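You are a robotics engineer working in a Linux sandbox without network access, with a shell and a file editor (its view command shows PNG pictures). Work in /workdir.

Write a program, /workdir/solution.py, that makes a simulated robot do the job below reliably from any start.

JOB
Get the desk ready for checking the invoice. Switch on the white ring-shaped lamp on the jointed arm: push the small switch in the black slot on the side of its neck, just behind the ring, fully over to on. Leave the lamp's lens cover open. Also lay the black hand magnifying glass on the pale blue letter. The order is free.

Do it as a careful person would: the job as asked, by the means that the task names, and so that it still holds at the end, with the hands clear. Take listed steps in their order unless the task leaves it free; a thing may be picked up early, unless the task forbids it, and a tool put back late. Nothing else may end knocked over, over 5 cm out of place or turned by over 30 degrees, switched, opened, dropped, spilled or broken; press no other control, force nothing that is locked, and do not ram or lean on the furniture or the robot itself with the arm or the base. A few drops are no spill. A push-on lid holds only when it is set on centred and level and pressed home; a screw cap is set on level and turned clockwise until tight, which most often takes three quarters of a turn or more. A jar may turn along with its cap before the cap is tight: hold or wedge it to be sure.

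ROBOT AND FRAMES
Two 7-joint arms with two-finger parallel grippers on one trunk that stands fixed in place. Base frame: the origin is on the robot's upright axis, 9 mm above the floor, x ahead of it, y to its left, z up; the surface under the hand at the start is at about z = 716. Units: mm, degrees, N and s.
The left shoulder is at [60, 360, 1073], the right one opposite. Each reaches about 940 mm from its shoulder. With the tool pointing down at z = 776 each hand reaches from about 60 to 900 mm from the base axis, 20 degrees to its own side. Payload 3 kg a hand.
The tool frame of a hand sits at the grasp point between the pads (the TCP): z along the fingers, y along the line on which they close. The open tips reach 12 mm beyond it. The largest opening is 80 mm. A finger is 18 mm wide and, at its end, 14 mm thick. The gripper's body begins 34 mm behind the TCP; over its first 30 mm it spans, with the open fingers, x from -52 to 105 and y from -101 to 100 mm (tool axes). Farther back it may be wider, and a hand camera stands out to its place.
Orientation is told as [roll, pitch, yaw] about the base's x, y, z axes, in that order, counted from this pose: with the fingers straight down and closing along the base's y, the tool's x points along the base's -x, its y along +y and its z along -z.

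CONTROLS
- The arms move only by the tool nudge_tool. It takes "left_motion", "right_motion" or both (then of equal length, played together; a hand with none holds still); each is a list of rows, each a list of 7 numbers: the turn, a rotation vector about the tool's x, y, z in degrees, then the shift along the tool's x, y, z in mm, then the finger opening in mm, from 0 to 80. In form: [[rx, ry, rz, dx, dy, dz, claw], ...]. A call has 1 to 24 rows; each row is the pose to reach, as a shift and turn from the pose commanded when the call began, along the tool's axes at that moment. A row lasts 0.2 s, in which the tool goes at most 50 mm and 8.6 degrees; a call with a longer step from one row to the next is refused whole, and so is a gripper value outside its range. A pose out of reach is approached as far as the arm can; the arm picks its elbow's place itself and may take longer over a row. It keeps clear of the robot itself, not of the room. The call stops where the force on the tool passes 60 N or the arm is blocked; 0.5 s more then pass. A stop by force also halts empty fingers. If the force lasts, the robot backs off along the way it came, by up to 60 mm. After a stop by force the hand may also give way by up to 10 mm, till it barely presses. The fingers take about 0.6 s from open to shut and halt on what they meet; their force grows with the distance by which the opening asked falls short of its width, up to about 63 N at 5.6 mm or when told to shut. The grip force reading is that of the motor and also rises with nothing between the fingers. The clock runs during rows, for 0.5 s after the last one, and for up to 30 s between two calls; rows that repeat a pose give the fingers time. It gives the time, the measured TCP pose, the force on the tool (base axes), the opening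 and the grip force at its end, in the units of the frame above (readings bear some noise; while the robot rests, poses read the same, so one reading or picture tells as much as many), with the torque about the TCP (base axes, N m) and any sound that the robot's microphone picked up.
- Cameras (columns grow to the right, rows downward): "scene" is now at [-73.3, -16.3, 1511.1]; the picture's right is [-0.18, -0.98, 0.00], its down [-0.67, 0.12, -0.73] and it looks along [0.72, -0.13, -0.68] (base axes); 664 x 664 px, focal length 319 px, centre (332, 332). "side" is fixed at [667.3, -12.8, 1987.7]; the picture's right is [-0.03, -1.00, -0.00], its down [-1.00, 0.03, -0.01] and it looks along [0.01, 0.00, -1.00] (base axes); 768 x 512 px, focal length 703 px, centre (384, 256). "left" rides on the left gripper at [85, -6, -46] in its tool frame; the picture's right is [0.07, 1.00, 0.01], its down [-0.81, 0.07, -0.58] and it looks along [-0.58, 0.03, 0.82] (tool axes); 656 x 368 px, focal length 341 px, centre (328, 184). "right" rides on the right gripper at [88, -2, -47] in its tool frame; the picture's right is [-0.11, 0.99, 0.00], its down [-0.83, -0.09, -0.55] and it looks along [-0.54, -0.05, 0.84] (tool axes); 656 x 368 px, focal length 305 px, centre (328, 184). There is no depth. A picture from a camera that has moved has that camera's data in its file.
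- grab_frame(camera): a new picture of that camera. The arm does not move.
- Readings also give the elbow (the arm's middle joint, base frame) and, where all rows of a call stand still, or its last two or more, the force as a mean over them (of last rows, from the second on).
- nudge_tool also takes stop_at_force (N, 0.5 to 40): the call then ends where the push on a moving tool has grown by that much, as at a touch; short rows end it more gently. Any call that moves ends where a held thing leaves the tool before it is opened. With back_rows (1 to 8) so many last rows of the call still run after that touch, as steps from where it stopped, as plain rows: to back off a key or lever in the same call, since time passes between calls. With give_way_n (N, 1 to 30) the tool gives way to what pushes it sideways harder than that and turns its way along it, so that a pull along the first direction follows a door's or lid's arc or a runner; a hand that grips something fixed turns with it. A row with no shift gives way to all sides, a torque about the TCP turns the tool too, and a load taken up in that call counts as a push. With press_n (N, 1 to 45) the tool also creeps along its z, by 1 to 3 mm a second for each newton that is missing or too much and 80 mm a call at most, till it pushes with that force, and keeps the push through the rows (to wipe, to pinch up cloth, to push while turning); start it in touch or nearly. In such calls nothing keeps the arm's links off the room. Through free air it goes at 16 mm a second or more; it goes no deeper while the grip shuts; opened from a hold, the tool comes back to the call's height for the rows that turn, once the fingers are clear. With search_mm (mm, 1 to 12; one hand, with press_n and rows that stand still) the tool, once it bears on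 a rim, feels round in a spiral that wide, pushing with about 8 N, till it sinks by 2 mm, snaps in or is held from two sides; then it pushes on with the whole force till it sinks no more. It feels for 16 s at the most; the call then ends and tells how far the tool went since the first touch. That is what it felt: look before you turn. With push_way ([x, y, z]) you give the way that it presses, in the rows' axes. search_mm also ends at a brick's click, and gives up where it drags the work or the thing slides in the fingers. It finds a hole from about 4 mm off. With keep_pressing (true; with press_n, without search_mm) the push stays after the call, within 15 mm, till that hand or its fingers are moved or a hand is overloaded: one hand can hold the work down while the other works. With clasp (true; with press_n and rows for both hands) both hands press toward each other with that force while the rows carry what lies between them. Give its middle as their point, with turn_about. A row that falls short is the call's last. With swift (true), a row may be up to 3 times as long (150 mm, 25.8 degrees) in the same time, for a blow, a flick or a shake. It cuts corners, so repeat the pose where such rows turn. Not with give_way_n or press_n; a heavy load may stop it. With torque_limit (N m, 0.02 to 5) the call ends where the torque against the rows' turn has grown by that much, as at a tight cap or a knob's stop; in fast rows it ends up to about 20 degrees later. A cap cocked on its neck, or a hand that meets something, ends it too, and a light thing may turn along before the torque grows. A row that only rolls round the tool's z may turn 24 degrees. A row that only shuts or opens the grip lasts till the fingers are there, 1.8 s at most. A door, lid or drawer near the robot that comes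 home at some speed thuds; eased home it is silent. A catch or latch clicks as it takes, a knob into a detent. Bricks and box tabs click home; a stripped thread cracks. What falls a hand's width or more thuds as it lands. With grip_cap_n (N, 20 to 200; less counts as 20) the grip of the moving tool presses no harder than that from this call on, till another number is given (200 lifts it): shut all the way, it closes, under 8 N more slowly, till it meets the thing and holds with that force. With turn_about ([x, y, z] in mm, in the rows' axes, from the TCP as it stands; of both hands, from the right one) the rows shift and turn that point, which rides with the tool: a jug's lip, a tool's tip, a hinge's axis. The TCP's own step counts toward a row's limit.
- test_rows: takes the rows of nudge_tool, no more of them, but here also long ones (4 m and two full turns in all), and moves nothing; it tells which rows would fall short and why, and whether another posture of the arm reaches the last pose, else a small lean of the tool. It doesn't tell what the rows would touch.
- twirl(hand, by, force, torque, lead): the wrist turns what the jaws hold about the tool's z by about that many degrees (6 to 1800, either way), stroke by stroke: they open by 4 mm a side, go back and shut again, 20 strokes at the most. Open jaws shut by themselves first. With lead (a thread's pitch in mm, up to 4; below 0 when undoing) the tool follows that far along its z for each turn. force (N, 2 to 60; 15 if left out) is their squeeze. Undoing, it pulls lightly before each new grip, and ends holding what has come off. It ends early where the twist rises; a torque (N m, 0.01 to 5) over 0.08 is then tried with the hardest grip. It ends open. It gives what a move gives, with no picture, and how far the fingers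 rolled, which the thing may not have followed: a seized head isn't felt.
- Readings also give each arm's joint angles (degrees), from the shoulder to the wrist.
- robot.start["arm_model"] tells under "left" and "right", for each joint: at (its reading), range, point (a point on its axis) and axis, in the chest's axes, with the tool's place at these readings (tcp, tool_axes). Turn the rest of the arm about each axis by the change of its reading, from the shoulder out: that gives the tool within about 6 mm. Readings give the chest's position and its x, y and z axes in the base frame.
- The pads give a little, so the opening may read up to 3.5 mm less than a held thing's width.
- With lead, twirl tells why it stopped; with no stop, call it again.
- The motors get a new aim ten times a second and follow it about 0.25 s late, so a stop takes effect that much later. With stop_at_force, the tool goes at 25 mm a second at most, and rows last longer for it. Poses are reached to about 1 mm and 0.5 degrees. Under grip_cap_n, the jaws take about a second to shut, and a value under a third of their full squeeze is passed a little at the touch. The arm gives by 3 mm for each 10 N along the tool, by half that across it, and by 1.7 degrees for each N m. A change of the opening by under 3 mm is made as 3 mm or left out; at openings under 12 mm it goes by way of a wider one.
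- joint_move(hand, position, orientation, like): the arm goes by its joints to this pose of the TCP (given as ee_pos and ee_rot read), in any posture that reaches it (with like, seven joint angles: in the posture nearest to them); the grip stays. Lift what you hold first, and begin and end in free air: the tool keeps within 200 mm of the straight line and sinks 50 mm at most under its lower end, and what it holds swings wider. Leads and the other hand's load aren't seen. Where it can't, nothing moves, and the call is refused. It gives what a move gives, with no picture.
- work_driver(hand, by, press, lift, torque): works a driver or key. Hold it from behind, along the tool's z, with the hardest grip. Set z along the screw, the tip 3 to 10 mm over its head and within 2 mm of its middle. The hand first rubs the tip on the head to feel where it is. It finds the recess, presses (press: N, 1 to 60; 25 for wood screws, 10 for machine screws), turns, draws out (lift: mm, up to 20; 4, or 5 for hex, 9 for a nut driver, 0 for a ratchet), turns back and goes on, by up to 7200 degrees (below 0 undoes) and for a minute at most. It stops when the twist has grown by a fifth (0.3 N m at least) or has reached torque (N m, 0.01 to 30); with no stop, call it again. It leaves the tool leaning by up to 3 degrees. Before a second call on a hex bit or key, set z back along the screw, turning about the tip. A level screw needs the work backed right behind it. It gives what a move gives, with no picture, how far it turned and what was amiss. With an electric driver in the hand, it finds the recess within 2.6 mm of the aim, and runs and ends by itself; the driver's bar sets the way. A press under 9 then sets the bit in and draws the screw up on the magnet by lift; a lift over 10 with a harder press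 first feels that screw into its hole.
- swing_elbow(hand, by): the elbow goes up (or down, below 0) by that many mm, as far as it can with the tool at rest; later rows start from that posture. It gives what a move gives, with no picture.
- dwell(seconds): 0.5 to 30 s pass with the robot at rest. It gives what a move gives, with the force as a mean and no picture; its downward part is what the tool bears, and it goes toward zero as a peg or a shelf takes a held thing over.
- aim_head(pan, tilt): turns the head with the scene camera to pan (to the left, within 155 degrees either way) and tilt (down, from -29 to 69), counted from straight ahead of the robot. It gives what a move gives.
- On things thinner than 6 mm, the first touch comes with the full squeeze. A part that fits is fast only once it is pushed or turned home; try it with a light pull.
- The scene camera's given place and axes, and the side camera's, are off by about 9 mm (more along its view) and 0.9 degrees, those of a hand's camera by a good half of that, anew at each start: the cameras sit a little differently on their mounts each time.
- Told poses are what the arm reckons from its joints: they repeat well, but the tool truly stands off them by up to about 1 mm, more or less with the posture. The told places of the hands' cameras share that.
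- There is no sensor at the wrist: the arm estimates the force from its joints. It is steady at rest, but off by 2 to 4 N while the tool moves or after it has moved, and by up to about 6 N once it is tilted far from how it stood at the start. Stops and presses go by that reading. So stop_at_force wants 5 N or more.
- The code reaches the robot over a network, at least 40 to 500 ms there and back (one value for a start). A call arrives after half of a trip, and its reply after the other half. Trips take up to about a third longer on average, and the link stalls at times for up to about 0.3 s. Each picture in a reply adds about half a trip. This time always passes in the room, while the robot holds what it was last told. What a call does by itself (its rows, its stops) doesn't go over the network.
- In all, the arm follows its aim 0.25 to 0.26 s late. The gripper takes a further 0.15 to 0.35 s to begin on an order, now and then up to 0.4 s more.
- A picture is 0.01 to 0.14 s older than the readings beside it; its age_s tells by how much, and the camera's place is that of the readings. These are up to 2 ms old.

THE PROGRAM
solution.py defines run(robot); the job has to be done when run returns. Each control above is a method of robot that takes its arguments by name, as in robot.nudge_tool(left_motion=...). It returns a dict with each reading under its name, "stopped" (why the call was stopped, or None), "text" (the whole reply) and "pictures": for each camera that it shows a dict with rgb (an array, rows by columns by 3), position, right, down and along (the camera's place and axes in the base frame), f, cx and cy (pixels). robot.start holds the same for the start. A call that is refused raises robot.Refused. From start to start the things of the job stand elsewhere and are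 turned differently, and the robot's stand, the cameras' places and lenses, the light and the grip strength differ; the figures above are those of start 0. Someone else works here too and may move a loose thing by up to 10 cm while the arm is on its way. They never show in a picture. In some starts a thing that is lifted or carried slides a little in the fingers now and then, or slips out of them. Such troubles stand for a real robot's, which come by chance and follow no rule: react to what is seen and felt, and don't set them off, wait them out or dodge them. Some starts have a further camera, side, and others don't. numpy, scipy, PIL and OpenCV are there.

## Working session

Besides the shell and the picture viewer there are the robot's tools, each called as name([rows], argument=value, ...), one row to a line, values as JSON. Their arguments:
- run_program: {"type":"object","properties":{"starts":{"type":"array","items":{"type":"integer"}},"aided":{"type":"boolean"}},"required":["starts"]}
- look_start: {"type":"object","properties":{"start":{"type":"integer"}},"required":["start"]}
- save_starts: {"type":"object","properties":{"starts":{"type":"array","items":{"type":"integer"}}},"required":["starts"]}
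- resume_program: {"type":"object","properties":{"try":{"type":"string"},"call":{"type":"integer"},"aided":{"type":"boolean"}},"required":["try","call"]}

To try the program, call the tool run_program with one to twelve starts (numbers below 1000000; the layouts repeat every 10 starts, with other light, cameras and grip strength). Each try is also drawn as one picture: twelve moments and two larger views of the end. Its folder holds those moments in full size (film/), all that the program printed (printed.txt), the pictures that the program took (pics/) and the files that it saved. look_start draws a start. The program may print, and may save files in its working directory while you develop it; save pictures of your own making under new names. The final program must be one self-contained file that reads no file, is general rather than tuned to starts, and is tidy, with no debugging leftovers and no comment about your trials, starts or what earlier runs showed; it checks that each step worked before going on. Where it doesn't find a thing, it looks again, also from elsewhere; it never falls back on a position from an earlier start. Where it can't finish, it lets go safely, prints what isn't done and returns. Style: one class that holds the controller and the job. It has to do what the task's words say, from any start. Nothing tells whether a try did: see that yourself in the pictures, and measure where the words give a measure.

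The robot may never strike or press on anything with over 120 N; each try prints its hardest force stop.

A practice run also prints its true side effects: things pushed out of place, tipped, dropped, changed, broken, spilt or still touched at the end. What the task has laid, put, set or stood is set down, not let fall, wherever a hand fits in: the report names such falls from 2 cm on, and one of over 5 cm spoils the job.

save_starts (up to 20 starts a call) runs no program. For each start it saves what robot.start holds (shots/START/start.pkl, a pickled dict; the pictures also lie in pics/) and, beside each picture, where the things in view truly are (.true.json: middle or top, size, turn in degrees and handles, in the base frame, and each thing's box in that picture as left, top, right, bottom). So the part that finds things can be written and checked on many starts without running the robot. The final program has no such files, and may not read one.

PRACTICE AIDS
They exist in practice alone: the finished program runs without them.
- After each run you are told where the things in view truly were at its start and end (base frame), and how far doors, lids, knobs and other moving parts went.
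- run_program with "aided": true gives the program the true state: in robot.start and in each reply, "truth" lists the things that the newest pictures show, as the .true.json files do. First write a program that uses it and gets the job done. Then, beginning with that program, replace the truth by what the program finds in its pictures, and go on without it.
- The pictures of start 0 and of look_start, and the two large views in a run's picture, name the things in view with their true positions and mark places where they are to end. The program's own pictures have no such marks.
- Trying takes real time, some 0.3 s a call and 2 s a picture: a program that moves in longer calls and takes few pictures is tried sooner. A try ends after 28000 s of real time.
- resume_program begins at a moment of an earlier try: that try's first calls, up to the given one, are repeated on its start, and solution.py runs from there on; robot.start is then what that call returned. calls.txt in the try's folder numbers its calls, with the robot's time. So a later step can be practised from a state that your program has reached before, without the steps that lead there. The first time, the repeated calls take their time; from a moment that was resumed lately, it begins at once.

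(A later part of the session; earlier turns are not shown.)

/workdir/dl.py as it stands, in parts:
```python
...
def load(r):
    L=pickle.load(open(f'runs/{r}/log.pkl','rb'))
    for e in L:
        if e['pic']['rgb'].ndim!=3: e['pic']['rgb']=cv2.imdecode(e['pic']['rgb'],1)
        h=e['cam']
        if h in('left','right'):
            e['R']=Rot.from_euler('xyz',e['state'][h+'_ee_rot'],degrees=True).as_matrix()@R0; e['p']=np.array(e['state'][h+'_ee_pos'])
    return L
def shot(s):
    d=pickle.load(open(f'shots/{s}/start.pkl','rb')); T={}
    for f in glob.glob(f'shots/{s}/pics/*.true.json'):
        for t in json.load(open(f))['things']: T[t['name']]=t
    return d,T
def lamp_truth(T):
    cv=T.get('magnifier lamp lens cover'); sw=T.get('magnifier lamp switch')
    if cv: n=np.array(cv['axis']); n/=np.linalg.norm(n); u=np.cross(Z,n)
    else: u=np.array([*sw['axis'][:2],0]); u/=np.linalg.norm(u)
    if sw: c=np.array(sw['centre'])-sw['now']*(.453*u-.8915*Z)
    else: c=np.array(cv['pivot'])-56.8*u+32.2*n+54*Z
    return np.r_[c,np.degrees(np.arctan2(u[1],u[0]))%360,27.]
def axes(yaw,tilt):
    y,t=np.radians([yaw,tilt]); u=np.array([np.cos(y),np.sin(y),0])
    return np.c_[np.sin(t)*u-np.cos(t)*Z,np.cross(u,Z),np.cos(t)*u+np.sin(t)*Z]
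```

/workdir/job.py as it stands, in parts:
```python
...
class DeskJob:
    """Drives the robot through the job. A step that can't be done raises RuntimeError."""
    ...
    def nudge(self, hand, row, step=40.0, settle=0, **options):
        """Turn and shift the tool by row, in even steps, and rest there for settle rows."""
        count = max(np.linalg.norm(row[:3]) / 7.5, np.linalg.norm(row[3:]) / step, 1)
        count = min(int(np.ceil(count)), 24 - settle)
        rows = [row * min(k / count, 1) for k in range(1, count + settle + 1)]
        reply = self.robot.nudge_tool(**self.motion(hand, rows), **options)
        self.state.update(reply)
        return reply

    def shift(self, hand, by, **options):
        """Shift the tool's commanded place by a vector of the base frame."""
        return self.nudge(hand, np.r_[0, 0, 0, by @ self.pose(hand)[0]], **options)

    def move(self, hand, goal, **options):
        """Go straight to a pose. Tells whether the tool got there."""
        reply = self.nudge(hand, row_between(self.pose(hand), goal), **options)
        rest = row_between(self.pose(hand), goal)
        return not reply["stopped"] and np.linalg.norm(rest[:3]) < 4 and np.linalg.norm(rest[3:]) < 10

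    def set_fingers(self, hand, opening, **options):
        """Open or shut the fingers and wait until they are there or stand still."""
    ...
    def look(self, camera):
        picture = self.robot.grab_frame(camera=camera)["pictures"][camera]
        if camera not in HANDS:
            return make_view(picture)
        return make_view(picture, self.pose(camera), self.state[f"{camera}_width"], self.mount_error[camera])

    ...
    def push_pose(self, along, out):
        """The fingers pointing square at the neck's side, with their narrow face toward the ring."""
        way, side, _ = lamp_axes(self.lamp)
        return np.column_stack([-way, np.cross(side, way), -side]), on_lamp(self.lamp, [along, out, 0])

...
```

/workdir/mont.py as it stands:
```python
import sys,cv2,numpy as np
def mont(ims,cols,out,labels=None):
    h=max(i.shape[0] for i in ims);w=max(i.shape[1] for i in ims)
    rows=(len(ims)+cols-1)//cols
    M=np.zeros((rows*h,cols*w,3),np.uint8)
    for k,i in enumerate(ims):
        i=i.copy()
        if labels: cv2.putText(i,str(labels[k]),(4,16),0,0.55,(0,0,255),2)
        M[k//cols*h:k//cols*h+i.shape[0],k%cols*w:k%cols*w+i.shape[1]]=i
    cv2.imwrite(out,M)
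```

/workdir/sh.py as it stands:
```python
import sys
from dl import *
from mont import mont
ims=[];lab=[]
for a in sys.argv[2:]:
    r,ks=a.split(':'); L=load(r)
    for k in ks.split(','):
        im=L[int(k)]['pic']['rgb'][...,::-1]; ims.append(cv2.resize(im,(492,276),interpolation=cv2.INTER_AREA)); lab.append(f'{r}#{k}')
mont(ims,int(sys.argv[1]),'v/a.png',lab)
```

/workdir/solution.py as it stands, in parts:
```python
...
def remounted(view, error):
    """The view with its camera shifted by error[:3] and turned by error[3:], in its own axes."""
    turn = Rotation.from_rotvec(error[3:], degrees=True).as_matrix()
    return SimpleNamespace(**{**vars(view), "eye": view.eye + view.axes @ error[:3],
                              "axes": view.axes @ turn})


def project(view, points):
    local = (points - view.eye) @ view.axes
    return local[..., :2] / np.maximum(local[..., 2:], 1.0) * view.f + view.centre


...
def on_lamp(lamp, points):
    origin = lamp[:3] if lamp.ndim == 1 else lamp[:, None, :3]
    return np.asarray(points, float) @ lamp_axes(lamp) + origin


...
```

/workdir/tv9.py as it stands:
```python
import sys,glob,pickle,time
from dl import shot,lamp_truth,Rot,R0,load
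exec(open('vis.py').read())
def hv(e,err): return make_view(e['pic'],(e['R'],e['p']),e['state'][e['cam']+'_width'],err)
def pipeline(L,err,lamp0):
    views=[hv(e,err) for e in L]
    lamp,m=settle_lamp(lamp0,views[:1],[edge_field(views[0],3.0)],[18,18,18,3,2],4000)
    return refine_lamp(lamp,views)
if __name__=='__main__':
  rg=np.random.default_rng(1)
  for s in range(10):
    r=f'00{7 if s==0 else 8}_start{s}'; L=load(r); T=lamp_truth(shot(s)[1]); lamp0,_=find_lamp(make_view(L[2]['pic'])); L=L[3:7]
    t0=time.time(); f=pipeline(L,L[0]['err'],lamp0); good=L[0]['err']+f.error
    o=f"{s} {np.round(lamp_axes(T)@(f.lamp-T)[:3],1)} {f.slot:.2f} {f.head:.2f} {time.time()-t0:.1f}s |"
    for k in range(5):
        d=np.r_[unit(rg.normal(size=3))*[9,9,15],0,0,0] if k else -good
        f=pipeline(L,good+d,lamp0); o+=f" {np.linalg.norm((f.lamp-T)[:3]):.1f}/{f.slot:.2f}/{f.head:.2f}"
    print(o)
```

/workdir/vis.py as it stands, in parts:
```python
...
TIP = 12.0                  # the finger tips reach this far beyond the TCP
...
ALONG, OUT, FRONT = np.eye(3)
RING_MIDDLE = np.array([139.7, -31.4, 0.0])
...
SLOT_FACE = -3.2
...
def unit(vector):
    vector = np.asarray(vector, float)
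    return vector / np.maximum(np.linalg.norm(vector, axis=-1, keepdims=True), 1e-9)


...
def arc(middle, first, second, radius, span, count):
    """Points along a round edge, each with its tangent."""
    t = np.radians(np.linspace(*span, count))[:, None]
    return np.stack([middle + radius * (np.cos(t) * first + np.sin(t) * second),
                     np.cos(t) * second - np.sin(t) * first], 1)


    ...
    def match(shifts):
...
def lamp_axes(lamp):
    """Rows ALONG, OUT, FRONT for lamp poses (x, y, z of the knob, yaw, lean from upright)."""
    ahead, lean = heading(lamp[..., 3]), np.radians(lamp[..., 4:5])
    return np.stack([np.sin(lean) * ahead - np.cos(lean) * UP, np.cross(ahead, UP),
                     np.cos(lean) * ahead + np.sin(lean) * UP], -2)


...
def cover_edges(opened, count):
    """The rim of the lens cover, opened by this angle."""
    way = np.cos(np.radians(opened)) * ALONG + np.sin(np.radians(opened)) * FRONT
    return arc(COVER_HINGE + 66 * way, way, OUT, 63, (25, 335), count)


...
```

```bash
cd /workdir && python ts.py 009_start{3,4,10,14,16,17} | sed -E 's/(T! ){4,}/T!x /g'; sed -n '/refine_lamp/,/check_lamp/p' runs/009_start10/trace.txt | grep -v test | sed -E 's/ q\[[^]]*\]//; s/nudge_tool//' | head -28 | cut -c1-170
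```

```text
009_start3 L0.80 fit0.98/0.61 bare(0,15) bare(15.25,0) cove98 check:T g0.82 S0.90/0.78/0.61 cs[-0.0,-0.0,0.0] g0.97 S1.25/1.01/0.47 surf747 g0.98 g g S1.41/1.30/0.47 S1.41/0.54 S1.46/1.37/0.23 |fL| g0.94 g0.99 |mG| |pT| glass:T lowe741 glass:F pick_:F g0.96 g0.98 |mG| |pT| lowe740.80 pick_:T lowe747.30 g0.96 g0.97 S1.02/0.93/0.30 S1.03/0.99/0.35 |rL|
009_start4 L0.83 fit1.00/0.54 bare(0,15.25) bare(15.50,0) cove107 check:T g S1.05/0.76/0.67 g1.00 S1.45/1.31/0.47 surf733 g1.00 g g S1.45/1.30/0.46 S1.30/0.40 S1.45/1.30/0.21 |fL| g0.99 g1.00 |mG| |pT| glass:T lowe741.50 glass:T pick_:T STOP[ in row 2 (right hand): the held thing left the tool; the commanded po] g g S1.30 S1.32/0.64/0.21 |rL| g1.00 g1.00 |mG| |pT| glass:T lowe741.70 glass:T pick_:T STOP[ in row 2 (right hand): the held thing left the tool; the commanded po] g g S1.29 S1.30/0.64 |rL| g1.00 g1.00 |mG| |pT| glass:T lowe741.60 glass:T pick_:T lowe748.20 g0.92 g0.85 S0.92 S0.92/0.64/0.21 |rL|
009_start10 L0.80 fit1.00/0.54 bare(0,14.25) bare(0,13.50) check:F fit1.00/0.54 bare(0,14.25) bare(0,13.75) check:F fit1.00/0.57 bare(0,14.75) bare(15,0) cove104 check:T g0.95 S0.99/0.60/0.57 cs[2.5,-0.2,3.2] g S1.25/1.05/0.49 surf717 g g g S1.24/1.07/0.47 S1.45/1.08 S1.40/1.40/0.59 |fL| g0.96 g0.97 |mG| |pT| glass:T lowe728.30 glass:T pick_:T lowe734.60 g0.99 g0.99 S1.07/0.94 S1.47/1.05/0.29 |rL|
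009_start14 L0.78 fit1.00/0.55 bare(0,15) bare(15.50,0) cove107 check:T g S1.06/0.83/0.62 g1.00 S1.47/1.23/0.34 surf734 g1.00 g g S1.46/1.22/0.35 S1.25 S1.44/1.33/0.33 |fL| g1.00 g1.00 |mG| |pT| glass:T lowe741.50 glass:T pick_:T lowe747.40 g0.84 g0.84 S0.82/0.25/0.21 S0.98/0.66 |rL|
009_start16 L0.76 fit1.00/0.54 bare(0,14.75) bare(15.50,0) cove104 check:T g0.92 S0.70/0.62/0.62 aim g0.96 S0.56/0.39/0.36 aim g0.91 S0.64/0.58/0.56 aim g0.84 S0.67/0.66/0.60 cs[2.2,-2.2,10.5] g S1.13/0.96/0.81 surf723 g g g S1.19/0.93/0.71 S1.28/1.25/0.74 S1.43/1.18/0.72 |fL| g0.96 g0.97 |mG| |pT| glass:T lowe733.20 glass:T pick_:T lowe739.70 g0.99 g0.99 S1.03/0.89/0.46 S1.08/0.77/0.58 |rL|
009_start17 L0.82 fit1.00/0.59 bare(0,14.75) bare(15,0) cove101 check:T g0.91 S1.05/0.76/0.52 cs[5.2,-2.5,-5.0] g S1.19/1.01/0.39 surf715 g g g S1.20/1.01/0.40 S1.07 S1.14/1.07/0.76 |fL| g0.99 g0.93 |mG| |pT| glass:F pick_:F g0.99 g0.93 |mG| |pT| glass:T lowe728.50 glass:T pick_:T lowe736.30 g0.94 g0.95 S0.78 S0.87/0.81/0.68 |rL|
refine_lamp -> {lamp=[833.2, 174.1, 1075.0, -144.8, 27.1] error=[9.3, -4.1, 5.0, 0.5, -0.3, 0.3] slot=1.00 head=0.54}
bare_slot -> (0.00,14.25)
measure_lamp -> off
   26.7 left [809.3, 230.5, 1099.0] [89.7, 62.7, -145.4] F[-0.8, -2.0, 3.3] w0.0  
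   27.6 left [809.2, 230.5, 1099.1] [89.9, 62.9, -145.0] F[-0.3, -1.6, 3.8] w0.0  
   29.2 left [829.4, 200.5, 1099.1] [89.9, 62.9, -145.0] F[-0.9, -1.7, 2.9] w0.0  
   31.1 left [837.2, 190.5, 1098.8] [89.9, 62.9, -145.0] F[-1.8, -0.6, 3.6] w0.0  
   32.8 left [832.5, 187.7, 1088.4] [90.0, 62.9, -144.9] F[0.5, -1.6, 2.9] w0.0  
   34.0 left [832.2, 187.8, 1088.1] [90.3, 62.9, -144.5] F[3.8, -0.8, 5.9] w0.0  
   35.1 left [831.6, 187.5, 1085.5] [90.4, 62.9, -144.4] F[3.0, 0.3, 7.5] w0.0  
   36.3 left [830.5, 187.5, 1083.2] [90.4, 63.0, -144.3] F[4.6, -0.8, 7.2] w0.0  
   37.2 left [829.7, 187.1, 1080.1] [90.3, 63.1, -144.3] F[5.7, 0.6, 7.3] w0.0  
   38.1 left [828.9, 186.7, 1077.6] [90.3, 63.1, -144.3] F[6.8, 2.7, 8.7] w0.0  
   39.0 left [828.7, 186.3, 1075.7] [90.3, 63.1, -144.2] F[6.9, 3.7, 9.8] w0.0  
   40.0 left [827.9, 186.2, 1073.7] [90.5, 63.1, -143.9] F[8.7, 3.6, 12.0] w0.0  
   40.9 left [827.7, 186.2, 1073.4] [90.9, 63.2, -143.5] F[10.3, 4.7, 15.3] w0.0  
   42.0 left [827.2, 186.3, 1073.0] [91.4, 63.4, -142.9] F[12.6, 6.1, 19.5] w0.0  
   43.2 left [826.0, 186.2, 1071.8] [91.7, 63.3, -142.5] F[11.3, 6.5, 21.5] w0.0  
   44.1 left [824.3, 185.0, 1069.1] [91.5, 63.1, -142.7] F[10.8, 5.1, 20.2] w0.0  
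   45.0 left [822.0, 183.4, 1065.7] [91.4, 63.0, -142.8] F[7.4, 4.3, 19.6] w0.0  
   46.2 left [821.0, 182.1, 1063.8] [91.4, 63.0, -142.8] F[7.3, 5.4, 19.9] w0.0  
   47.3 left [818.8, 178.4, 1058.6] [91.1, 62.9, -143.3] F[5.1, 0.4, 15.2] w0.0  
   48.6 left [820.6, 179.5, 1059.8] [89.9, 62.7, -144.8] F[-2.3, -2.5, 3.6] w0.0  
   50.0 left [785.4, 227.7, 1060.5] [90.0, 62.7, -144.7] F[-0.4, -2.9, 2.5] w0.0  
push_switch -> None
   52.7 left [739.6, 231.0, 1049.8] [179.1, 69.9, -27.9] F[1.5, -1.7, 1.6] w79.9  
  grab left #5
   57.7 left [632.8, 252.6, 1237.5] [-46.5, 3.5, 31.2] F[-0.2, -2.7, 2.3] w79.9  
```

```bash
cd /workdir && cat > pf.py <<'E'
import sys,re,numpy as np
from dl import axes
# force along the slot against travel, for each push
for r in sys.argv[1:]:
    on=False
    for l in open(f'runs/{r}/trace.txt'):
        m=re.match(r'(?:refine_lamp -> \{lamp=|fit_lamp -> \()(\[.*?\])',l)
        if m: L=eval(m[1]); A=axes(L[3],L[4]); on=True; o=[]; F0=None
        if on and l.startswith('  nudge'):
            p,_,F=[np.array(eval(x)) for x in re.findall(r'\[.*?\]',l)[:3]]; q=(p-L[:3])@A
            if q[1]<20:
                F0=F if F0 is None else F0; f=(F0-F)@A; o.append(f"{q[0]:.0f}:{f[0]:.0f}"+('*' if 'click' in l else ''))
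        if l.startswith('push_switch'): on=False; print(r,' '.join(o))
E
python pf.py 009_start{10,14,16,17,4} 008_start{1,8}; python sh.py 3 009_start10:1,4,5,6,10,11
```

```text
009_start10 -27:0 -15:-0 -15:4 -12:5 -10:6 -7:6 -4:9 -2:10 -0:12 0:16 1:21 2:23 6:21 10:19 12:19 19:13 17:-1
009_start10 -27:0 -15:1 -14:4 -14:9 -14:14 -11:13 -8:14 -5:15 -2:14 1:15 4:15 7:14 14:6 8:0
009_start10 -27:0 -15:1 -14:4 -13:7 -11:9 -10:13 -9:17 -8:22 -7:25 -2:20 7:10* 7:13 3:-1
009_start14 -27:0 -16:0 -14:5 -11:3 -9:7 -6:5 -3:7 -0:8 2:8 5:7 12:-1* 14:-1 4:-0
009_start16 -27:0 -15:2 -14:5 -12:7 -9:7 -6:8 -4:9 -1:8 1:10 5:8 12:2* 13:2 3:-1
009_start17 -27:0 -15:-0 -14:4 -12:5 -9:6 -7:7 -6:13 -3:13 0:13 7:3* 7:7 2:-2
009_start4 -27:0 -15:-1 -15:3 -12:6 -9:7 -6:8 -3:7 -1:10 0:13 4:14 11:1* 13:1 4:-0
008_start1 -27:0 -15:1 -15:5 -12:6 -9:7 -7:6 -4:7 -2:7 -0:10 0:16 1:20 7:15 14:9* 14:12 10:1
008_start8 -28:0 -16:-1 -15:2 -13:4 -10:5 -7:6 -5:8 -2:8 0:10 1:14 1:18 1:22 2:26 15:9* 15:12 13:-1
```

View /workdir/v/a.png

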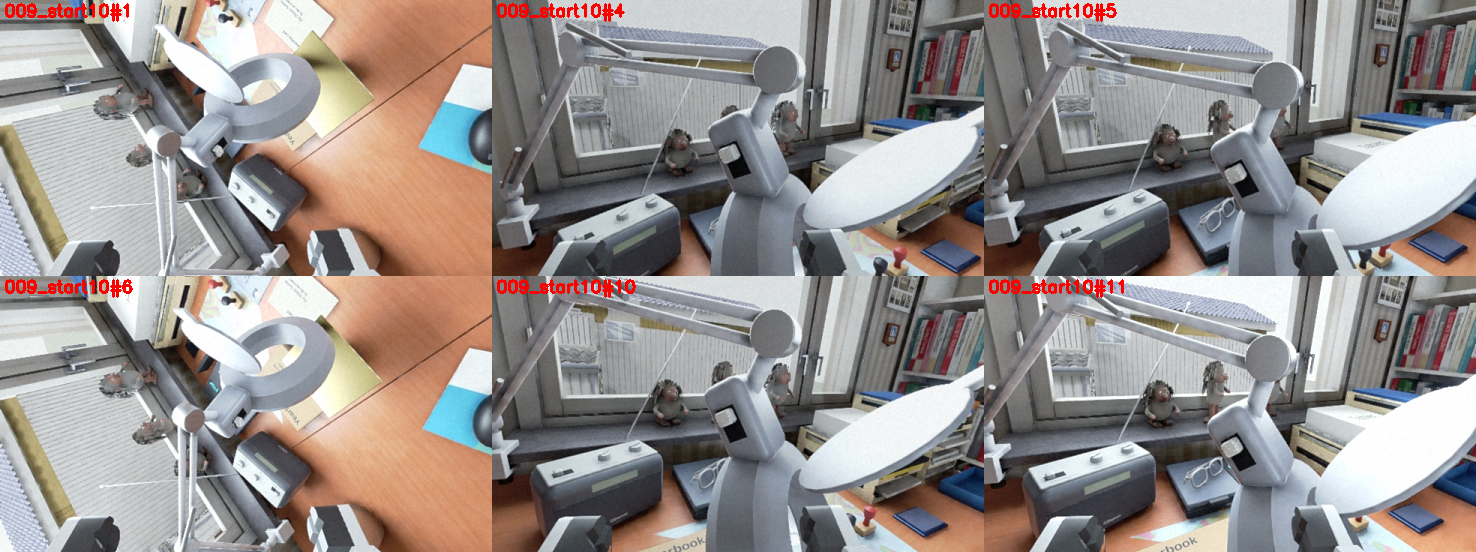

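```bash
cd /workdir
cp solution.py sol_v2_dbg.py; cat > tv14.py <<'E'
from tv9 import *
from mont import mont
ims=[]
for r,s in (('009_start14',14),('009_start16',16)):
    L=load(r); T=lamp_truth(shot(s)[1]); L=L[1:5]; f=pipeline(L,L[0]['err'],T)
    V=[remounted(hv(e,e['err']),f.error) for e in L]
    # rectified on plane n=const (a right, w up), and on plane w=const (a right, n down)
    for v,kind,c in ((V[3],'n',-5),(V[1],'n',-5),(V[1],'w',21)):
        A=np.arange(-40,70,.25)
        if kind=='n': B=np.arange(45,-35,-.25); P=np.dstack(np.broadcast_arrays(A[None],c,B[:,None]))
        else: B=np.arange(-70,10,.25); P=np.dstack(np.broadcast_arrays(A[None],B[:,None],c))
        im=cv2.remap(v.rgb,project(v,on_lamp(f.lamp,P)).astype('f4'),None,cv2.INTER_CUBIC)
        im=np.ascontiguousarray(np.clip(im,0,255).astype('u1')[...,::-1])
        for a in range(-40,70,10):
            for b in range(-70,50,10):
                p=(int((a-A[0])*4),int(abs(b-B[0])*4))
                if B.min()<=b<=B.max(): cv2.circle(im,p,2 if a==0 or b==0 else 1,(0,0,255),-1)
        ims.append(im)
mont(ims,3,'v/a.png')
E
python tv14.py
```

```text
(no output)
```

View /workdir/v/a.png

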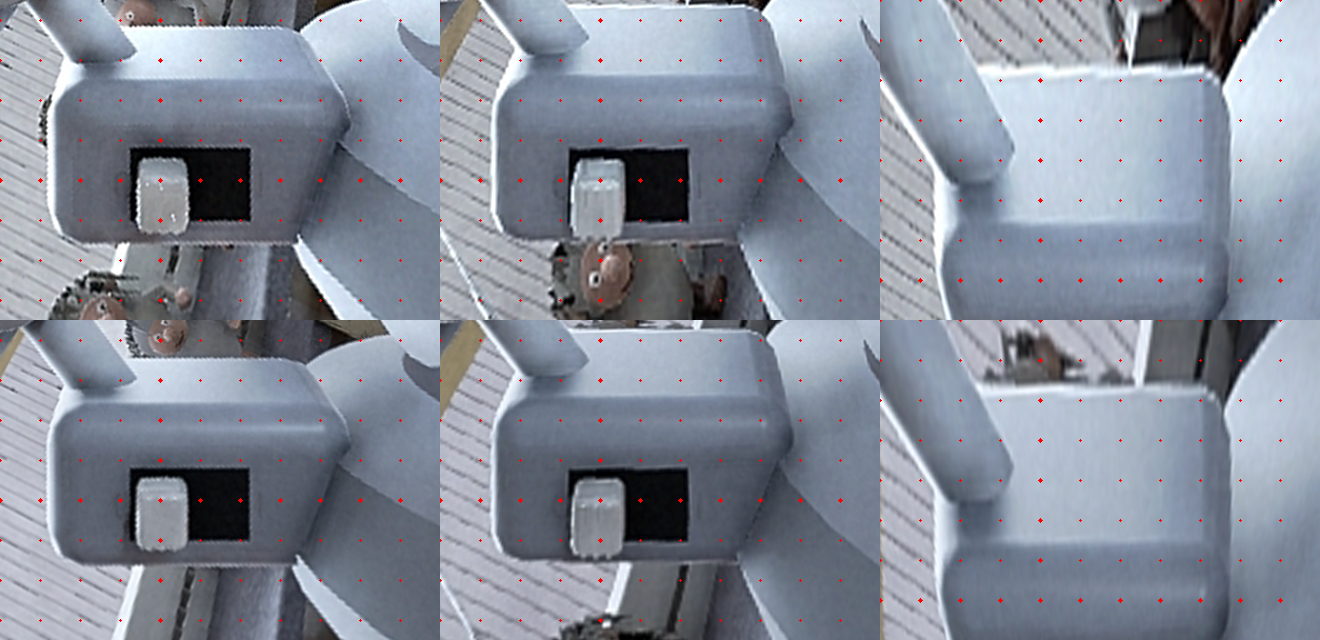

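```bash
cd /workdir && cat > tv15.py <<'E'
exec(open('vis.py').read())
def pose(b,t,g):
    b,t,g=np.radians([b,t,g]); c=np.array([np.cos(b),0,np.sin(b)]); x=np.array([-np.sin(b),0,np.cos(b)])
    y=c*np.cos(t)-OUT*np.sin(t); z=-OUT*np.cos(t)-c*np.sin(t)
    x,z=x*np.cos(g)-z*np.sin(g),z*np.cos(g)+x*np.sin(g)
    corner1=np.array([-6.5,0.5,14.6-54*np.tan(b)])   # lower tip corner of finger 1 at contact
    return np.c_[x,y,z],corner1+y*31+9*x-12*z
def dist(P,lo,hi):
    d=np.maximum(np.maximum(lo-P,P-hi),-1e9); return np.where(d.max(1)>0,np.linalg.norm(np.maximum(d,0),axis=1),d.max(1)).min()
ring=np.vstack([arc(RING_MIDDLE+d*FRONT,ALONG,OUT,r,(0,359),200)[:,0] for r,d in((65.6,19.9),(99.4,9.9),(93.9,-18.8))])
for b in (15,19):
  for t in (8,11,14):
    o=f'b{b} t{t}: '
    for g in (-15,0,15,30):
        R,p=pose(b,t,g)
        cov=np.vstack([cover_edges(an,200)[:,0] for an in (95,102,110)])
        f=lambda P,hx:dist((P-p)@R,np.array([-hx,-101,-120]),np.array([hx,101,-34]))
        o+=f'g{g}: cover {f(cov,20):.0f}/{f(cov,32):.0f} ring {f(ring,20):.0f}/{f(ring,32):.0f} | '
    print(o)
E
python tv15.py; python - <<'E'
import cv2,numpy as np,glob
f=sorted(glob.glob('/workdir/runs/009_start10/film/*')); print([x.split('/')[-1] for x in f][:30])
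E
```

```text
b15 t8: g-15: cover 1/-4 ring 11/0 | g0: cover 14/8 ring -1/-10 | g15: cover 27/23 ring -14/-25 | g30: cover 37/35 ring -10/-21 | 
b15 t11: g-15: cover -2/-8 ring 10/0 | g0: cover 11/4 ring -1/-11 | g15: cover 23/19 ring -15/-26 | g30: cover 34/32 ring -10/-19 | 
b15 t14: g-15: cover -5/-10 ring 10/-0 | g0: cover 7/1 ring -2/-12 | g15: cover 20/15 ring -16/-28 | g30: cover 31/28 ring -11/-22 | 
b19 t8: g-15: cover -0/-5 ring 12/2 | g0: cover 12/7 ring 0/-9 | g15: cover 25/21 ring -12/-22 | g30: cover 36/34 ring -13/-23 | 
b19 t11: g-15: cover -3/-9 ring 11/1 | g0: cover 9/3 ring -1/-10 | g15: cover 21/17 ring -13/-24 | g30: cover 32/30 ring -11/-22 | 
b19 t14: g-15: cover -6/-12 ring 11/0 | g0: cover 5/-1 ring -1/-11 | g15: cover 18/13 ring -14/-26 | g30: cover 29/26 ring -15/-20 | 
['00_0s.png', '01_12s.png', '02_33s.png', '03_49s.png', '04_70s.png', '05_86s.png', '06_97s.png', '07_115s.png', '08_135s.png', '09_158s.png', '10_189s.png', '11_218s.png']
```

```bash
cd /workdir && python - <<'E'
import cv2,glob,pickle,numpy as np
from mont import mont
a=cv2.imread('runs/009_start10/film/02_33s.png'); print(a.shape)
b=cv2.imread(sorted(glob.glob('runs/009_start14/film/*'))[3]); c=cv2.imread(sorted(glob.glob('runs/007_start0/film/*'))[8])
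d=pickle.load(open('shots/7/start.pkl','rb'))['pictures']['scene']['rgb'][...,::-1]
def cr(i,x,y,s): h=i.shape[0]; return cv2.resize(i[int(y*h):int((y+s)*h),int(x*h):int((x+s)*h)],(350,350),interpolation=cv2.INTER_CUBIC)
mont([cr(a,.1,.2,.33),cr(b,.1,.25,.4),cr(c,.5,.3,.33),cr(d,.12,.2,.28)],4,'v/a.png')
E
```

```text
(400, 640, 3)
```

View /workdir/v/a.png

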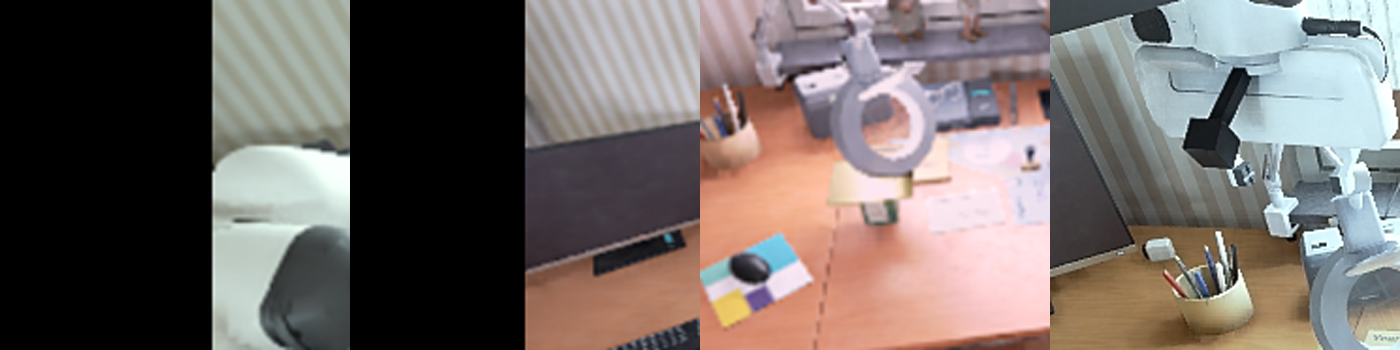

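```bash
cd /workdir && cat > tv15.py <<'E'
exec(open('vis.py').read())
def pose(b,t,g):
    b,t,g=np.radians([b,t,g]); c=np.array([np.cos(b),0,np.sin(b)]); x0=x=np.array([-np.sin(b),0,np.cos(b)])
    y=c*np.cos(t)-OUT*np.sin(t); z=-OUT*np.cos(t)-c*np.sin(t)
    x,z=x*np.cos(g)-z*np.sin(g),z*np.cos(g)+x*np.sin(g)
    nose=np.array([41,0,16])+6*c+4.5*x0; L=(nose-[-6.5,0,-7])@c
    tip1=nose-L*c+1.0*OUT
    return np.c_[x,y,z],tip1+y*L/2/np.cos(t)-11*z,L
def body(P): return np.c_[(np.abs(P[:,0])-20-0.2*np.clip(-P[:,2]-35,0,55)),np.abs(P[:,1])-101,P[:,2]+35]
def fing(P,w): return np.c_[np.abs(P[:,0])-9-0.03*(10-P[:,2]),np.maximum(w/2-P[:,1],P[:,1]-w/2-14-0.3*(10-P[:,2])),np.maximum(P[:,2]-11,-35-P[:,2])]
def cam(P): return np.abs(P-[85,0,-55])-22
def D(d): return np.where(d.max(1)>0,np.linalg.norm(np.maximum(d,0),axis=1),d.max(1)).min()
ring=np.vstack([arc(RING_MIDDLE+d*FRONT,ALONG,OUT,r,(0,359),400)[:,0] for r,d in((65.6,19.9),(74,17.4),(82.5,14.9),(91,12.4),(99.4,9.9),(93.9,-18.8))])
cov=np.vstack([cover_edges(an,200)[:,0] for an in (95,102,110)])
for b in (27,31,35):
  for t in (7,10,13):
    o=f'b{b} t{t}: '
    for g in (0,6,12,18):
        R,p,L=pose(b,t,g); l=lambda P:(P-p)@R
        o+=f'g{g}: cov {D(body(l(cov))):.0f} ring {D(body(l(ring))):.0f} fing {D(fing(l(ring),L)):.1f} cam {D(cam(l(cov))):.0f} | '
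    print(o,round(L))
E
python tv15.py
```

```text
b27 t7: g0: cov 11 ring 2 fing 3.8 cam 39 | g6: cov 15 ring -3 fing 3.2 cam 40 | g12: cov 19 ring -8 fing 0.4 cam 41 | g18: cov 23 ring -15 fing -3.4 cam 43 |  59
b27 t10: g0: cov 7 ring 1 fing 3.4 cam 37 | g6: cov 11 ring -4 fing 3.3 cam 36 | g12: cov 15 ring -10 fing -0.2 cam 37 | g18: cov 19 ring -17 fing -2.5 cam 38 |  59
b27 t13: g0: cov 3 ring 0 fing 3.1 cam 34 | g6: cov 7 ring -5 fing 2.8 cam 33 | g12: cov 11 ring -11 fing 0.2 cam 33 | g18: cov 15 ring -19 fing -3.5 cam 34 |  59
b31 t7: g0: cov 9 ring 4 fing 4.4 cam 44 | g6: cov 13 ring -1 fing 4.0 cam 44 | g12: cov 17 ring -7 fing 1.1 cam 44 | g18: cov 21 ring -13 fing -2.3 cam 46 |  59
b31 t10: g0: cov 5 ring 2 fing 3.9 cam 41 | g6: cov 9 ring -3 fing 3.8 cam 40 | g12: cov 13 ring -8 fing 0.8 cam 40 | g18: cov 17 ring -15 fing -1.7 cam 41 |  59
b31 t13: g0: cov 1 ring 1 fing 3.6 cam 38 | g6: cov 5 ring -4 fing 3.4 cam 37 | g12: cov 9 ring -10 fing 0.9 cam 37 | g18: cov 13 ring -16 fing -2.1 cam 37 |  59
b35 t7: g0: cov 7 ring 5 fing 4.9 cam 48 | g6: cov 11 ring -0 fing 4.7 cam 48 | g12: cov 15 ring -5 fing 1.9 cam 48 | g18: cov 18 ring -11 fing -1.5 cam 48 |  58
b35 t10: g0: cov 3 ring 4 fing 4.4 cam 46 | g6: cov 7 ring -1 fing 4.3 cam 45 | g12: cov 11 ring -7 fing 1.8 cam 44 | g18: cov 14 ring -13 fing -0.6 cam 44 |  58
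b35 t13: g0: cov -1 ring 2 fing 4.0 cam 43 | g6: cov 3 ring -3 fing 3.9 cam 42 | g12: cov 7 ring -8 fing 2.3 cam 40 | g18: cov 11 ring -15 fing -0.7 cam 40 |  58
```

```bash
cd /workdir && python - <<'E'
s=open('tv15.py').read(); s=s[:s.index('for b in (27')]
exec(s)
def pose2(P1,P2,g):
    y=unit(np.subtract(P2,P1)); x=unit(np.cross(y,OUT)); z=np.cross(x,y); z=-z if z[1]>0 else z
    g=np.radians(g); x,z=x*np.cos(g)-z*np.sin(g),z*np.cos(g)+x*np.sin(g)
    return np.c_[x,y,z],np.add(P1,P2)/2+9*x-11*z,np.linalg.norm(np.subtract(P2,P1))
for w1 in (0,-3):
  for n1,n2 in ((0,-9),(0,-11),(-1.5,-11),(0,-13)):
    o=f'w1 {w1} n {n1},{n2}: '
    for g in (0,-4,-8,-12):
        R,p,L=pose2([-6.5,n1,w1],[47.5,n2,14],g); l=lambda P:(P-p)@R
        o+=f'g{g}: cov {D(body(l(cov))):.0f} ring {D(body(l(ring))):.0f} fing {D(fing(l(ring),L)):.1f},{D(fing(l(ring),L+12)):.1f} | '
    print(o,round(L))
E
```

```text
w1 0 n 0,-9: g0: cov 13 ring -2 fing 2.2,2.2 | g-4: cov 9 ring 1 fing 2.3,2.3 | g-8: cov 6 ring 4 fing 2.3,2.3 | g-12: cov 2 ring 7 fing 2.3,2.3 |  57
w1 0 n 0,-11: g0: cov 10 ring -3 fing 2.1,1.9 | g-4: cov 7 ring 0 fing 2.1,2.0 | g-8: cov 3 ring 4 fing 2.1,2.1 | g-12: cov -0 ring 7 fing 2.1,2.1 |  57
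w1 0 n -1.5,-11: g0: cov 11 ring -3 fing 2.1,1.9 | g-4: cov 8 ring 1 fing 2.1,2.0 | g-8: cov 4 ring 4 fing 2.1,2.1 | g-12: cov 1 ring 7 fing 2.1,2.1 |  57
w1 0 n 0,-13: g0: cov 8 ring -3 fing 2.0,1.7 | g-4: cov 5 ring -0 fing 2.0,1.7 | g-8: cov 1 ring 3 fing 2.0,1.7 | g-12: cov -2 ring 6 fing 2.0,1.8 |  57
w1 -3 n 0,-9: g0: cov 12 ring -2 fing 2.8,2.9 | g-4: cov 8 ring 2 fing 2.8,2.9 | g-8: cov 5 ring 5 fing 2.8,2.9 | g-12: cov 1 ring 8 fing 2.8,2.9 |  57
w1 -3 n 0,-11: g0: cov 9 ring -2 fing 2.6,2.7 | g-4: cov 6 ring 1 fing 2.6,2.7 | g-8: cov 2 ring 5 fing 2.6,2.7 | g-12: cov -1 ring 8 fing 2.6,2.7 |  58
w1 -3 n -1.5,-11: g0: cov 10 ring -2 fing 2.6,2.7 | g-4: cov 6 ring 1 fing 2.6,2.7 | g-8: cov 3 ring 5 fing 2.6,2.7 | g-12: cov -1 ring 8 fing 2.6,2.7 |  57
w1 -3 n 0,-13: g0: cov 7 ring -3 fing 2.5,2.6 | g-4: cov 3 ring 1 fing 2.5,2.6 | g-8: cov 0 ring 4 fing 2.5,2.6 | g-12: cov -3 ring 7 fing 2.5,2.6 |  58
```

```bash
cd /workdir
cat > ex6.py <<'E'


MODE = '@M'
def push_switch(self, hand, depth):
    way, side, front = lamp_axes(self.lamp)
    grip = MODE == 'B'
    behind, out = (-2.0 if grip else -20.0), SLOT_FACE + TIP + 2.7 - depth
    self.opening[hand] = 28.0 if grip else 0.0
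    self.move(hand, self.push_pose(behind, 60), step=25)
    self.set_fingers(hand, self.opening[hand])
    self.move(hand, self.push_pose(behind, out + 12), step=15, settle=1)
    self.move(hand, self.push_pose(behind, out), step=3, settle=1, stop_at_force=8)
    at_rest = np.array(self.state[f"{hand}_ft_force"])
    if grip: self.set_fingers(hand, 0.0); self.look(hand)
    d = unit(way - (0.27 if grip else 0.45) * front); o = []
    for k in range(22):
        r = self.shift(hand, 3 * d, step=3)
        f = lamp_axes(self.lamp) @ (at_rest - r[f"{hand}_ft_force"]); q = lamp_axes(self.lamp) @ (self.pose(hand)[1] - self.lamp[:3])
        o.append(f"{q[0]:.0f}:{f[0]:.0f},{f[2]:.0f}" + ('*' if r.get('heard') else ''))
        if r['stopped'] or f[0] > 42 or q[0] - behind > (38 if grip else 42): break
    print(' '.join(o), r['stopped'], r[f'{hand}_width']); self.look(hand)
    self.shift(hand, -(5 if grip else 12) * d, step=5)
    if grip: self.set_fingers(hand, 30.0)
    self.shift(hand, 60 * side, step=20)
    raise RuntimeError('end')
DeskJob.push_switch = push_switch
DeskJob.lay_glass = lambda self: None
E
sed 's/@M/A/' ex6.py > /tmp/e.py; cat vis.py desk.py job.py /tmp/e.py dbg.py > solution.py
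```

```text
(no output)
```

run_program(starts=[10], aided=true)

```text
start 10: the program ran to its end; ended at 62 s after 50 calls; force stops 0; side effects: none; picture: runs/010_start10/film.png
truly, at the start (base frame, mm): magnifier lamp switch middle [833.0, 175.0, 1076.0], slid to 0.0 (shut 0.0, open 14.0); magnifying glass middle [503.0, -453.0, 725.0], turned 75.0 degrees; blue letter middle [764.0, -176.0, 719.0], turned -2.0 degrees; magnifier lamp lens cover middle [762.0, 85.0, 1067.0], turned to 104.6 degrees (shut 0.0, open 110.0); magnifier lamp head middle [807.0, 117.0, 965.0], turned to 10.0 degrees (shut -80.0, open 40.0); magnifier lamp upper arm middle [974.0, 235.0, 1163.0], turned to -15.0 degrees (shut -15.0, open 85.0)
truly, at the end (base frame, mm): magnifier lamp switch middle [780.0, 238.0, 1040.0], slid to 14.0 (shut 0.0, open 14.0); magnifying glass middle [503.0, -453.0, 725.0], turned 75.0 degrees; blue letter middle [768.0, -173.0, 719.0], turned 0.0 degrees
truly, parts that move: magnifier lamp switch slides from 0 (shut) to 14 (open) mm: 0 at the start, 0 to 14 on the way, 14 at the end; magnifier lamp lens cover turns from 0 (shut) to 110 (open) degrees: 104.6 at the start, 104.2 to 104.6 on the way, 104.2 at the end; magnifier lamp head turns from -80 (shut) to 40 (open) degrees: 10 at the start, 5.6 to 10 on the way, 5.6 at the end; magnifier lamp upper arm turns from -15 (shut) to 85 (open) degrees: -15 at the start, -15 to -14.9 on the way, -14.9 at the end; letter scale pan slides from -2 (shut) to 52 (open) mm: 35.7 at the start, 35.7 to 52 on the way, 52 at the end; radio power switch slides from 0 (shut) to 14 (open) mm: 0 at the start, 0 to 0 on the way, 0 at the end; radio volume dial turns from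 0 (shut) to 240 (open) degrees: 0 at the start, 0 to 0 on the way, 0 at the end; magnifier lamp lower arm turns from -5 (shut) to 60 (open) degrees: 55 at the start, 55 to 56.9 on the way, 56.9 at the end
-17:1,-1 -15:1,-0 -14:4,-2 -12:5,-4 -10:6,-4 -7:6,-4 -4:7,-5 -2:7,-5 0:8,-6 0:11,-9 1:15,-11 1:19,-13 1:22,-15 2:25,-18 15:14,-19* 15:12,-11 16:15,-12 16:19,-15 16:23,-17 16:25,-19 17:30,-21 17:34,-24 None 0.0
Not done: switching on the lamp with its cover left open (end).
```

```bash
cd /workdir && sed 's/@M/B/' ex6.py > /tmp/e.py; cat vis.py desk.py job.py /tmp/e.py dbg.py > solution.py
```

```text
(no output)
```

run_program(starts=[10], aided=true)

```text
start 10: the program ran to its end; ended at 61 s after 53 calls; force stops 0; side effects: none; picture: runs/011_start10/film.png
truly, at the start (base frame, mm): magnifier lamp switch middle [833.0, 175.0, 1076.0], slid to 0.0 (shut 0.0, open 14.0); magnifying glass middle [503.0, -453.0, 725.0], turned 75.0 degrees; blue letter middle [764.0, -176.0, 719.0], turned -2.0 degrees; magnifier lamp lens cover middle [762.0, 85.0, 1067.0], turned to 104.6 degrees (shut 0.0, open 110.0); magnifier lamp head middle [807.0, 117.0, 965.0], turned to 10.0 degrees (shut -80.0, open 40.0); magnifier lamp upper arm middle [974.0, 235.0, 1163.0], turned to -15.0 degrees (shut -15.0, open 85.0)
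truly, at the end (base frame, mm): magnifier lamp switch middle [825.0, 166.0, 1047.0], slid to 14.0 (shut 0.0, open 14.0); magnifying glass middle [503.0, -453.0, 725.0], turned 75.0 degrees; blue letter middle [768.0, -172.0, 719.0], turned 1.0 degrees; magnifier lamp head middle [806.0, 112.0, 949.0], turned to 8.9 degrees (shut -80.0, open 40.0); magnifier lamp lens cover middle [759.0, 79.0, 1050.0], turned to 104.2 degrees (shut 0.0, open 110.0); letter scale pan middle [773.0, 167.0, 823.0], slid to 52.0 (shut -2.0, open 52.0); magnifier lamp upper arm middle [969.0, 229.0, 1152.0], turned to -14.9 degrees (shut -15.0, open 85.0); letter scale middle [776.0, 167.0, 755.0], turned -92.0 degrees; brown packet middle [943.0, 121.0, 726.0], turned -89.0 degrees; computer mouse middle [656.0, 422.0, 736.0], turned -42.0 degrees; mouse mat middle [641.0, 413.0, 718.0], turned -60.0 degrees; radio power switch middle [1122.0, 331.0, 862.0], slid to 0.0 (shut 0.0, open 14.0); cream letter middle [755.0, -16.0, 718.0], turned -88.0 degrees; desk pad middle [884.0, -26.0, 715.0], turned -93.0 degrees; radio tuning dial middle [1182.0, 199.0, 864.0], turned to 35.0 degrees (shut 0.0, open 280.0); magnifier lamp lower arm middle [1198.0, 393.0, 1004.0], turned to 56.5 degrees (shut -5.0, open 60.0)
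truly, parts that move: magnifier lamp switch slides from 0 (shut) to 14 (open) mm: 0 at the start, 0 to 14 on the way, 14 at the end; magnifier lamp lens cover turns from 0 (shut) to 110 (open) degrees: 104.6 at the start, 104.2 to 104.6 on the way, 104.2 at the end; magnifier lamp head turns from -80 (shut) to 40 (open) degrees: 10 at the start, 8.9 to 10 on the way, 8.9 at the end; magnifier lamp upper arm turns from -15 (shut) to 85 (open) degrees: -15 at the start, -15 to -14.9 on the way, -14.9 at the end; letter scale pan slides from -2 (shut) to 52 (open) mm: 35.7 at the start, 35.7 to 52 on the way, 52 at the end; radio power switch slides from 0 (shut) to 14 (open) mm: 0 at the start, 0 to 0 on the way, 0 at the end; radio volume dial turns from 0 (shut) to 240 (open) degrees: 0 at the start, 0 to 0 on the way, 0 at the end; radio tuning dial turns from 0 (shut) to 280 (open) degrees: 35 at the start, 35 to 35 on the way, 35 at the end
-2:4,-2 1:6,-5 3:7,-5 5:7,-5 8:7,-6 10:8,-7 12:8,-6 12:13,-6 13:17,-8 13:22,-7 17:20,-9 19:20,-12 27:11,-14* 27:17,-14 27:21,-16 27:25,-18 27:30,-19 27:34,-21 28:40,-21 28:42,-23 None 12.8
Not done: switching on the lamp with its cover left open (end).
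The left hand did not get to its parking place.
The left hand did not get to its parking place.
```

```bash
cd /workdir
tail -22 runs/011_start10/trace.txt | cut -c1-220; grep -n "def push_switch" -A32 job.py | head -5
```

```text
  nudge_tool 40.9 left [824.0, 181.7, 1063.0] [90.2, 64.0, -144.7] F[-0.9, -3.0, 11.9] w12.8 q[11, 33, -9, 95, 120, 63, 72]  
  nudge_tool 42.0 left [824.0, 181.6, 1062.9] [90.3, 63.9, -144.7] F[0.8, -1.2, 16.7] w12.8 q[11, 33, -9, 95, 120, 63, 73]  
  nudge_tool 43.2 left [823.9, 181.6, 1062.7] [90.3, 63.9, -144.6] F[0.3, -1.1, 21.5] w12.8 q[11, 33, -9, 95, 120, 63, 73]  
  nudge_tool 44.2 left [824.0, 181.5, 1062.2] [90.4, 63.8, -144.5] F[3.7, -1.6, 24.9] w12.8 q[11, 33, -9, 95, 120, 63, 73]  
  nudge_tool 45.3 left [822.6, 180.5, 1058.3] [90.6, 63.7, -144.3] F[-0.2, -0.5, 24.3] w12.8 q[11, 33, -8, 95, 120, 63, 72]  
  nudge_tool 46.5 left [821.5, 179.7, 1056.6] [90.7, 63.7, -144.2] F[-2.4, -0.8, 26.0] w12.8 q[11, 34, -8, 96, 120, 63, 72]  
  nudge_tool 47.6 left [819.3, 177.4, 1049.8] [91.6, 63.5, -143.6] F[-8.2, -3.3, 18.8] w12.8 q[11, 34, -8, 96, 121, 64, 71] click 
  nudge_tool 48.5 left [819.3, 177.3, 1049.8] [91.5, 63.5, -143.6] F[-5.3, -3.3, 23.5] w12.8 q[11, 34, -8, 96, 121, 64, 71]  
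  nudge_tool 49.7 left [819.3, 177.3, 1049.7] [91.6, 63.5, -143.6] F[-5.5, -1.8, 28.3] w12.8 q[11, 34, -8, 96, 121, 64, 71]  
  nudge_tool 50.6 left [819.4, 177.1, 1049.6] [91.6, 63.5, -143.5] F[-6.2, -1.5, 33.2] w12.8 q[11, 34, -8, 96, 121, 64, 71]  
  nudge_tool 51.7 left [819.3, 177.0, 1049.5] [91.7, 63.4, -143.4] F[-3.6, -1.6, 37.9] w12.8 q[11, 34, -8, 96, 121, 64, 71]  
  nudge_tool 52.8 left [819.3, 176.9, 1049.3] [92.2, 63.5, -143.0] F[-4.5, -1.3, 42.5] w12.8 q[11, 34, -8, 96, 121, 64, 71]  
  nudge_tool 53.8 left [818.8, 176.6, 1048.8] [92.8, 63.5, -142.4] F[-1.6, -0.2, 47.0] w12.8 q[11, 34, -8, 96, 121, 64, 70]  
  nudge_tool 54.9 left [818.7, 176.4, 1048.5] [93.3, 63.5, -142.0] F[-2.5, -0.2, 50.2] w12.8 q[11, 34, -8, 96, 122, 64, 70]  
  grab left #6
  nudge_tool 56.2 left [818.5, 176.3, 1048.3] [93.4, 63.4, -141.9] F[-4.6, -1.3, 42.2] w12.8 q[11, 34, -8, 96, 122, 64, 70]  
  nudge_tool 58.5 left [818.6, 176.2, 1048.6] [93.4, 63.4, -141.9] F[-0.6, -1.8, 3.7] w29.8 q[10, 34, -7, 96, 122, 64, 70]  
  nudge_tool 60.0 left [783.3, 226.7, 1025.3] [89.5, 63.1, -145.3] F[0.1, -2.0, 3.0] w29.8 q[7, 30, -8, 106, 118, 69, 68]  
  test left hand would fall short: row 1, 2 (row 1: joint 5, 6 at its end (1 is at the shoulder); short by 119.0 mm and 54.0 degrees; another posture of the arm reaches the last pose)
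  test left hand would fall short: row 1, 2 (row 1: joint 5, 6 at its end (1 is at the shoulder); short by 222.0 mm and 59.0 degrees; another posture of the arm reaches the last pose)
  test left hand would fall short: row 1, 2 (row 1: joint 5, 6 at its end (1 is at the shoulder); short by 119.0 mm and 54.0 degrees; another posture of the arm reaches the last pose)
  test left hand would fall short: row 1, 2 (row 1: joint 5, 6 at its end (1 is at the shoulder); short by 222.0 mm and 59.0 degrees; another posture of the arm reaches the last pose)
329:    def push_switch(self, hand, depth):
330-        """Push the knob toward the ring with the side of the shut fingers, until it has clicked over.
331-
332-        The lamp's arm gives before a stiff switch does, so the stroke may be longer than the slot.
333-        """
```

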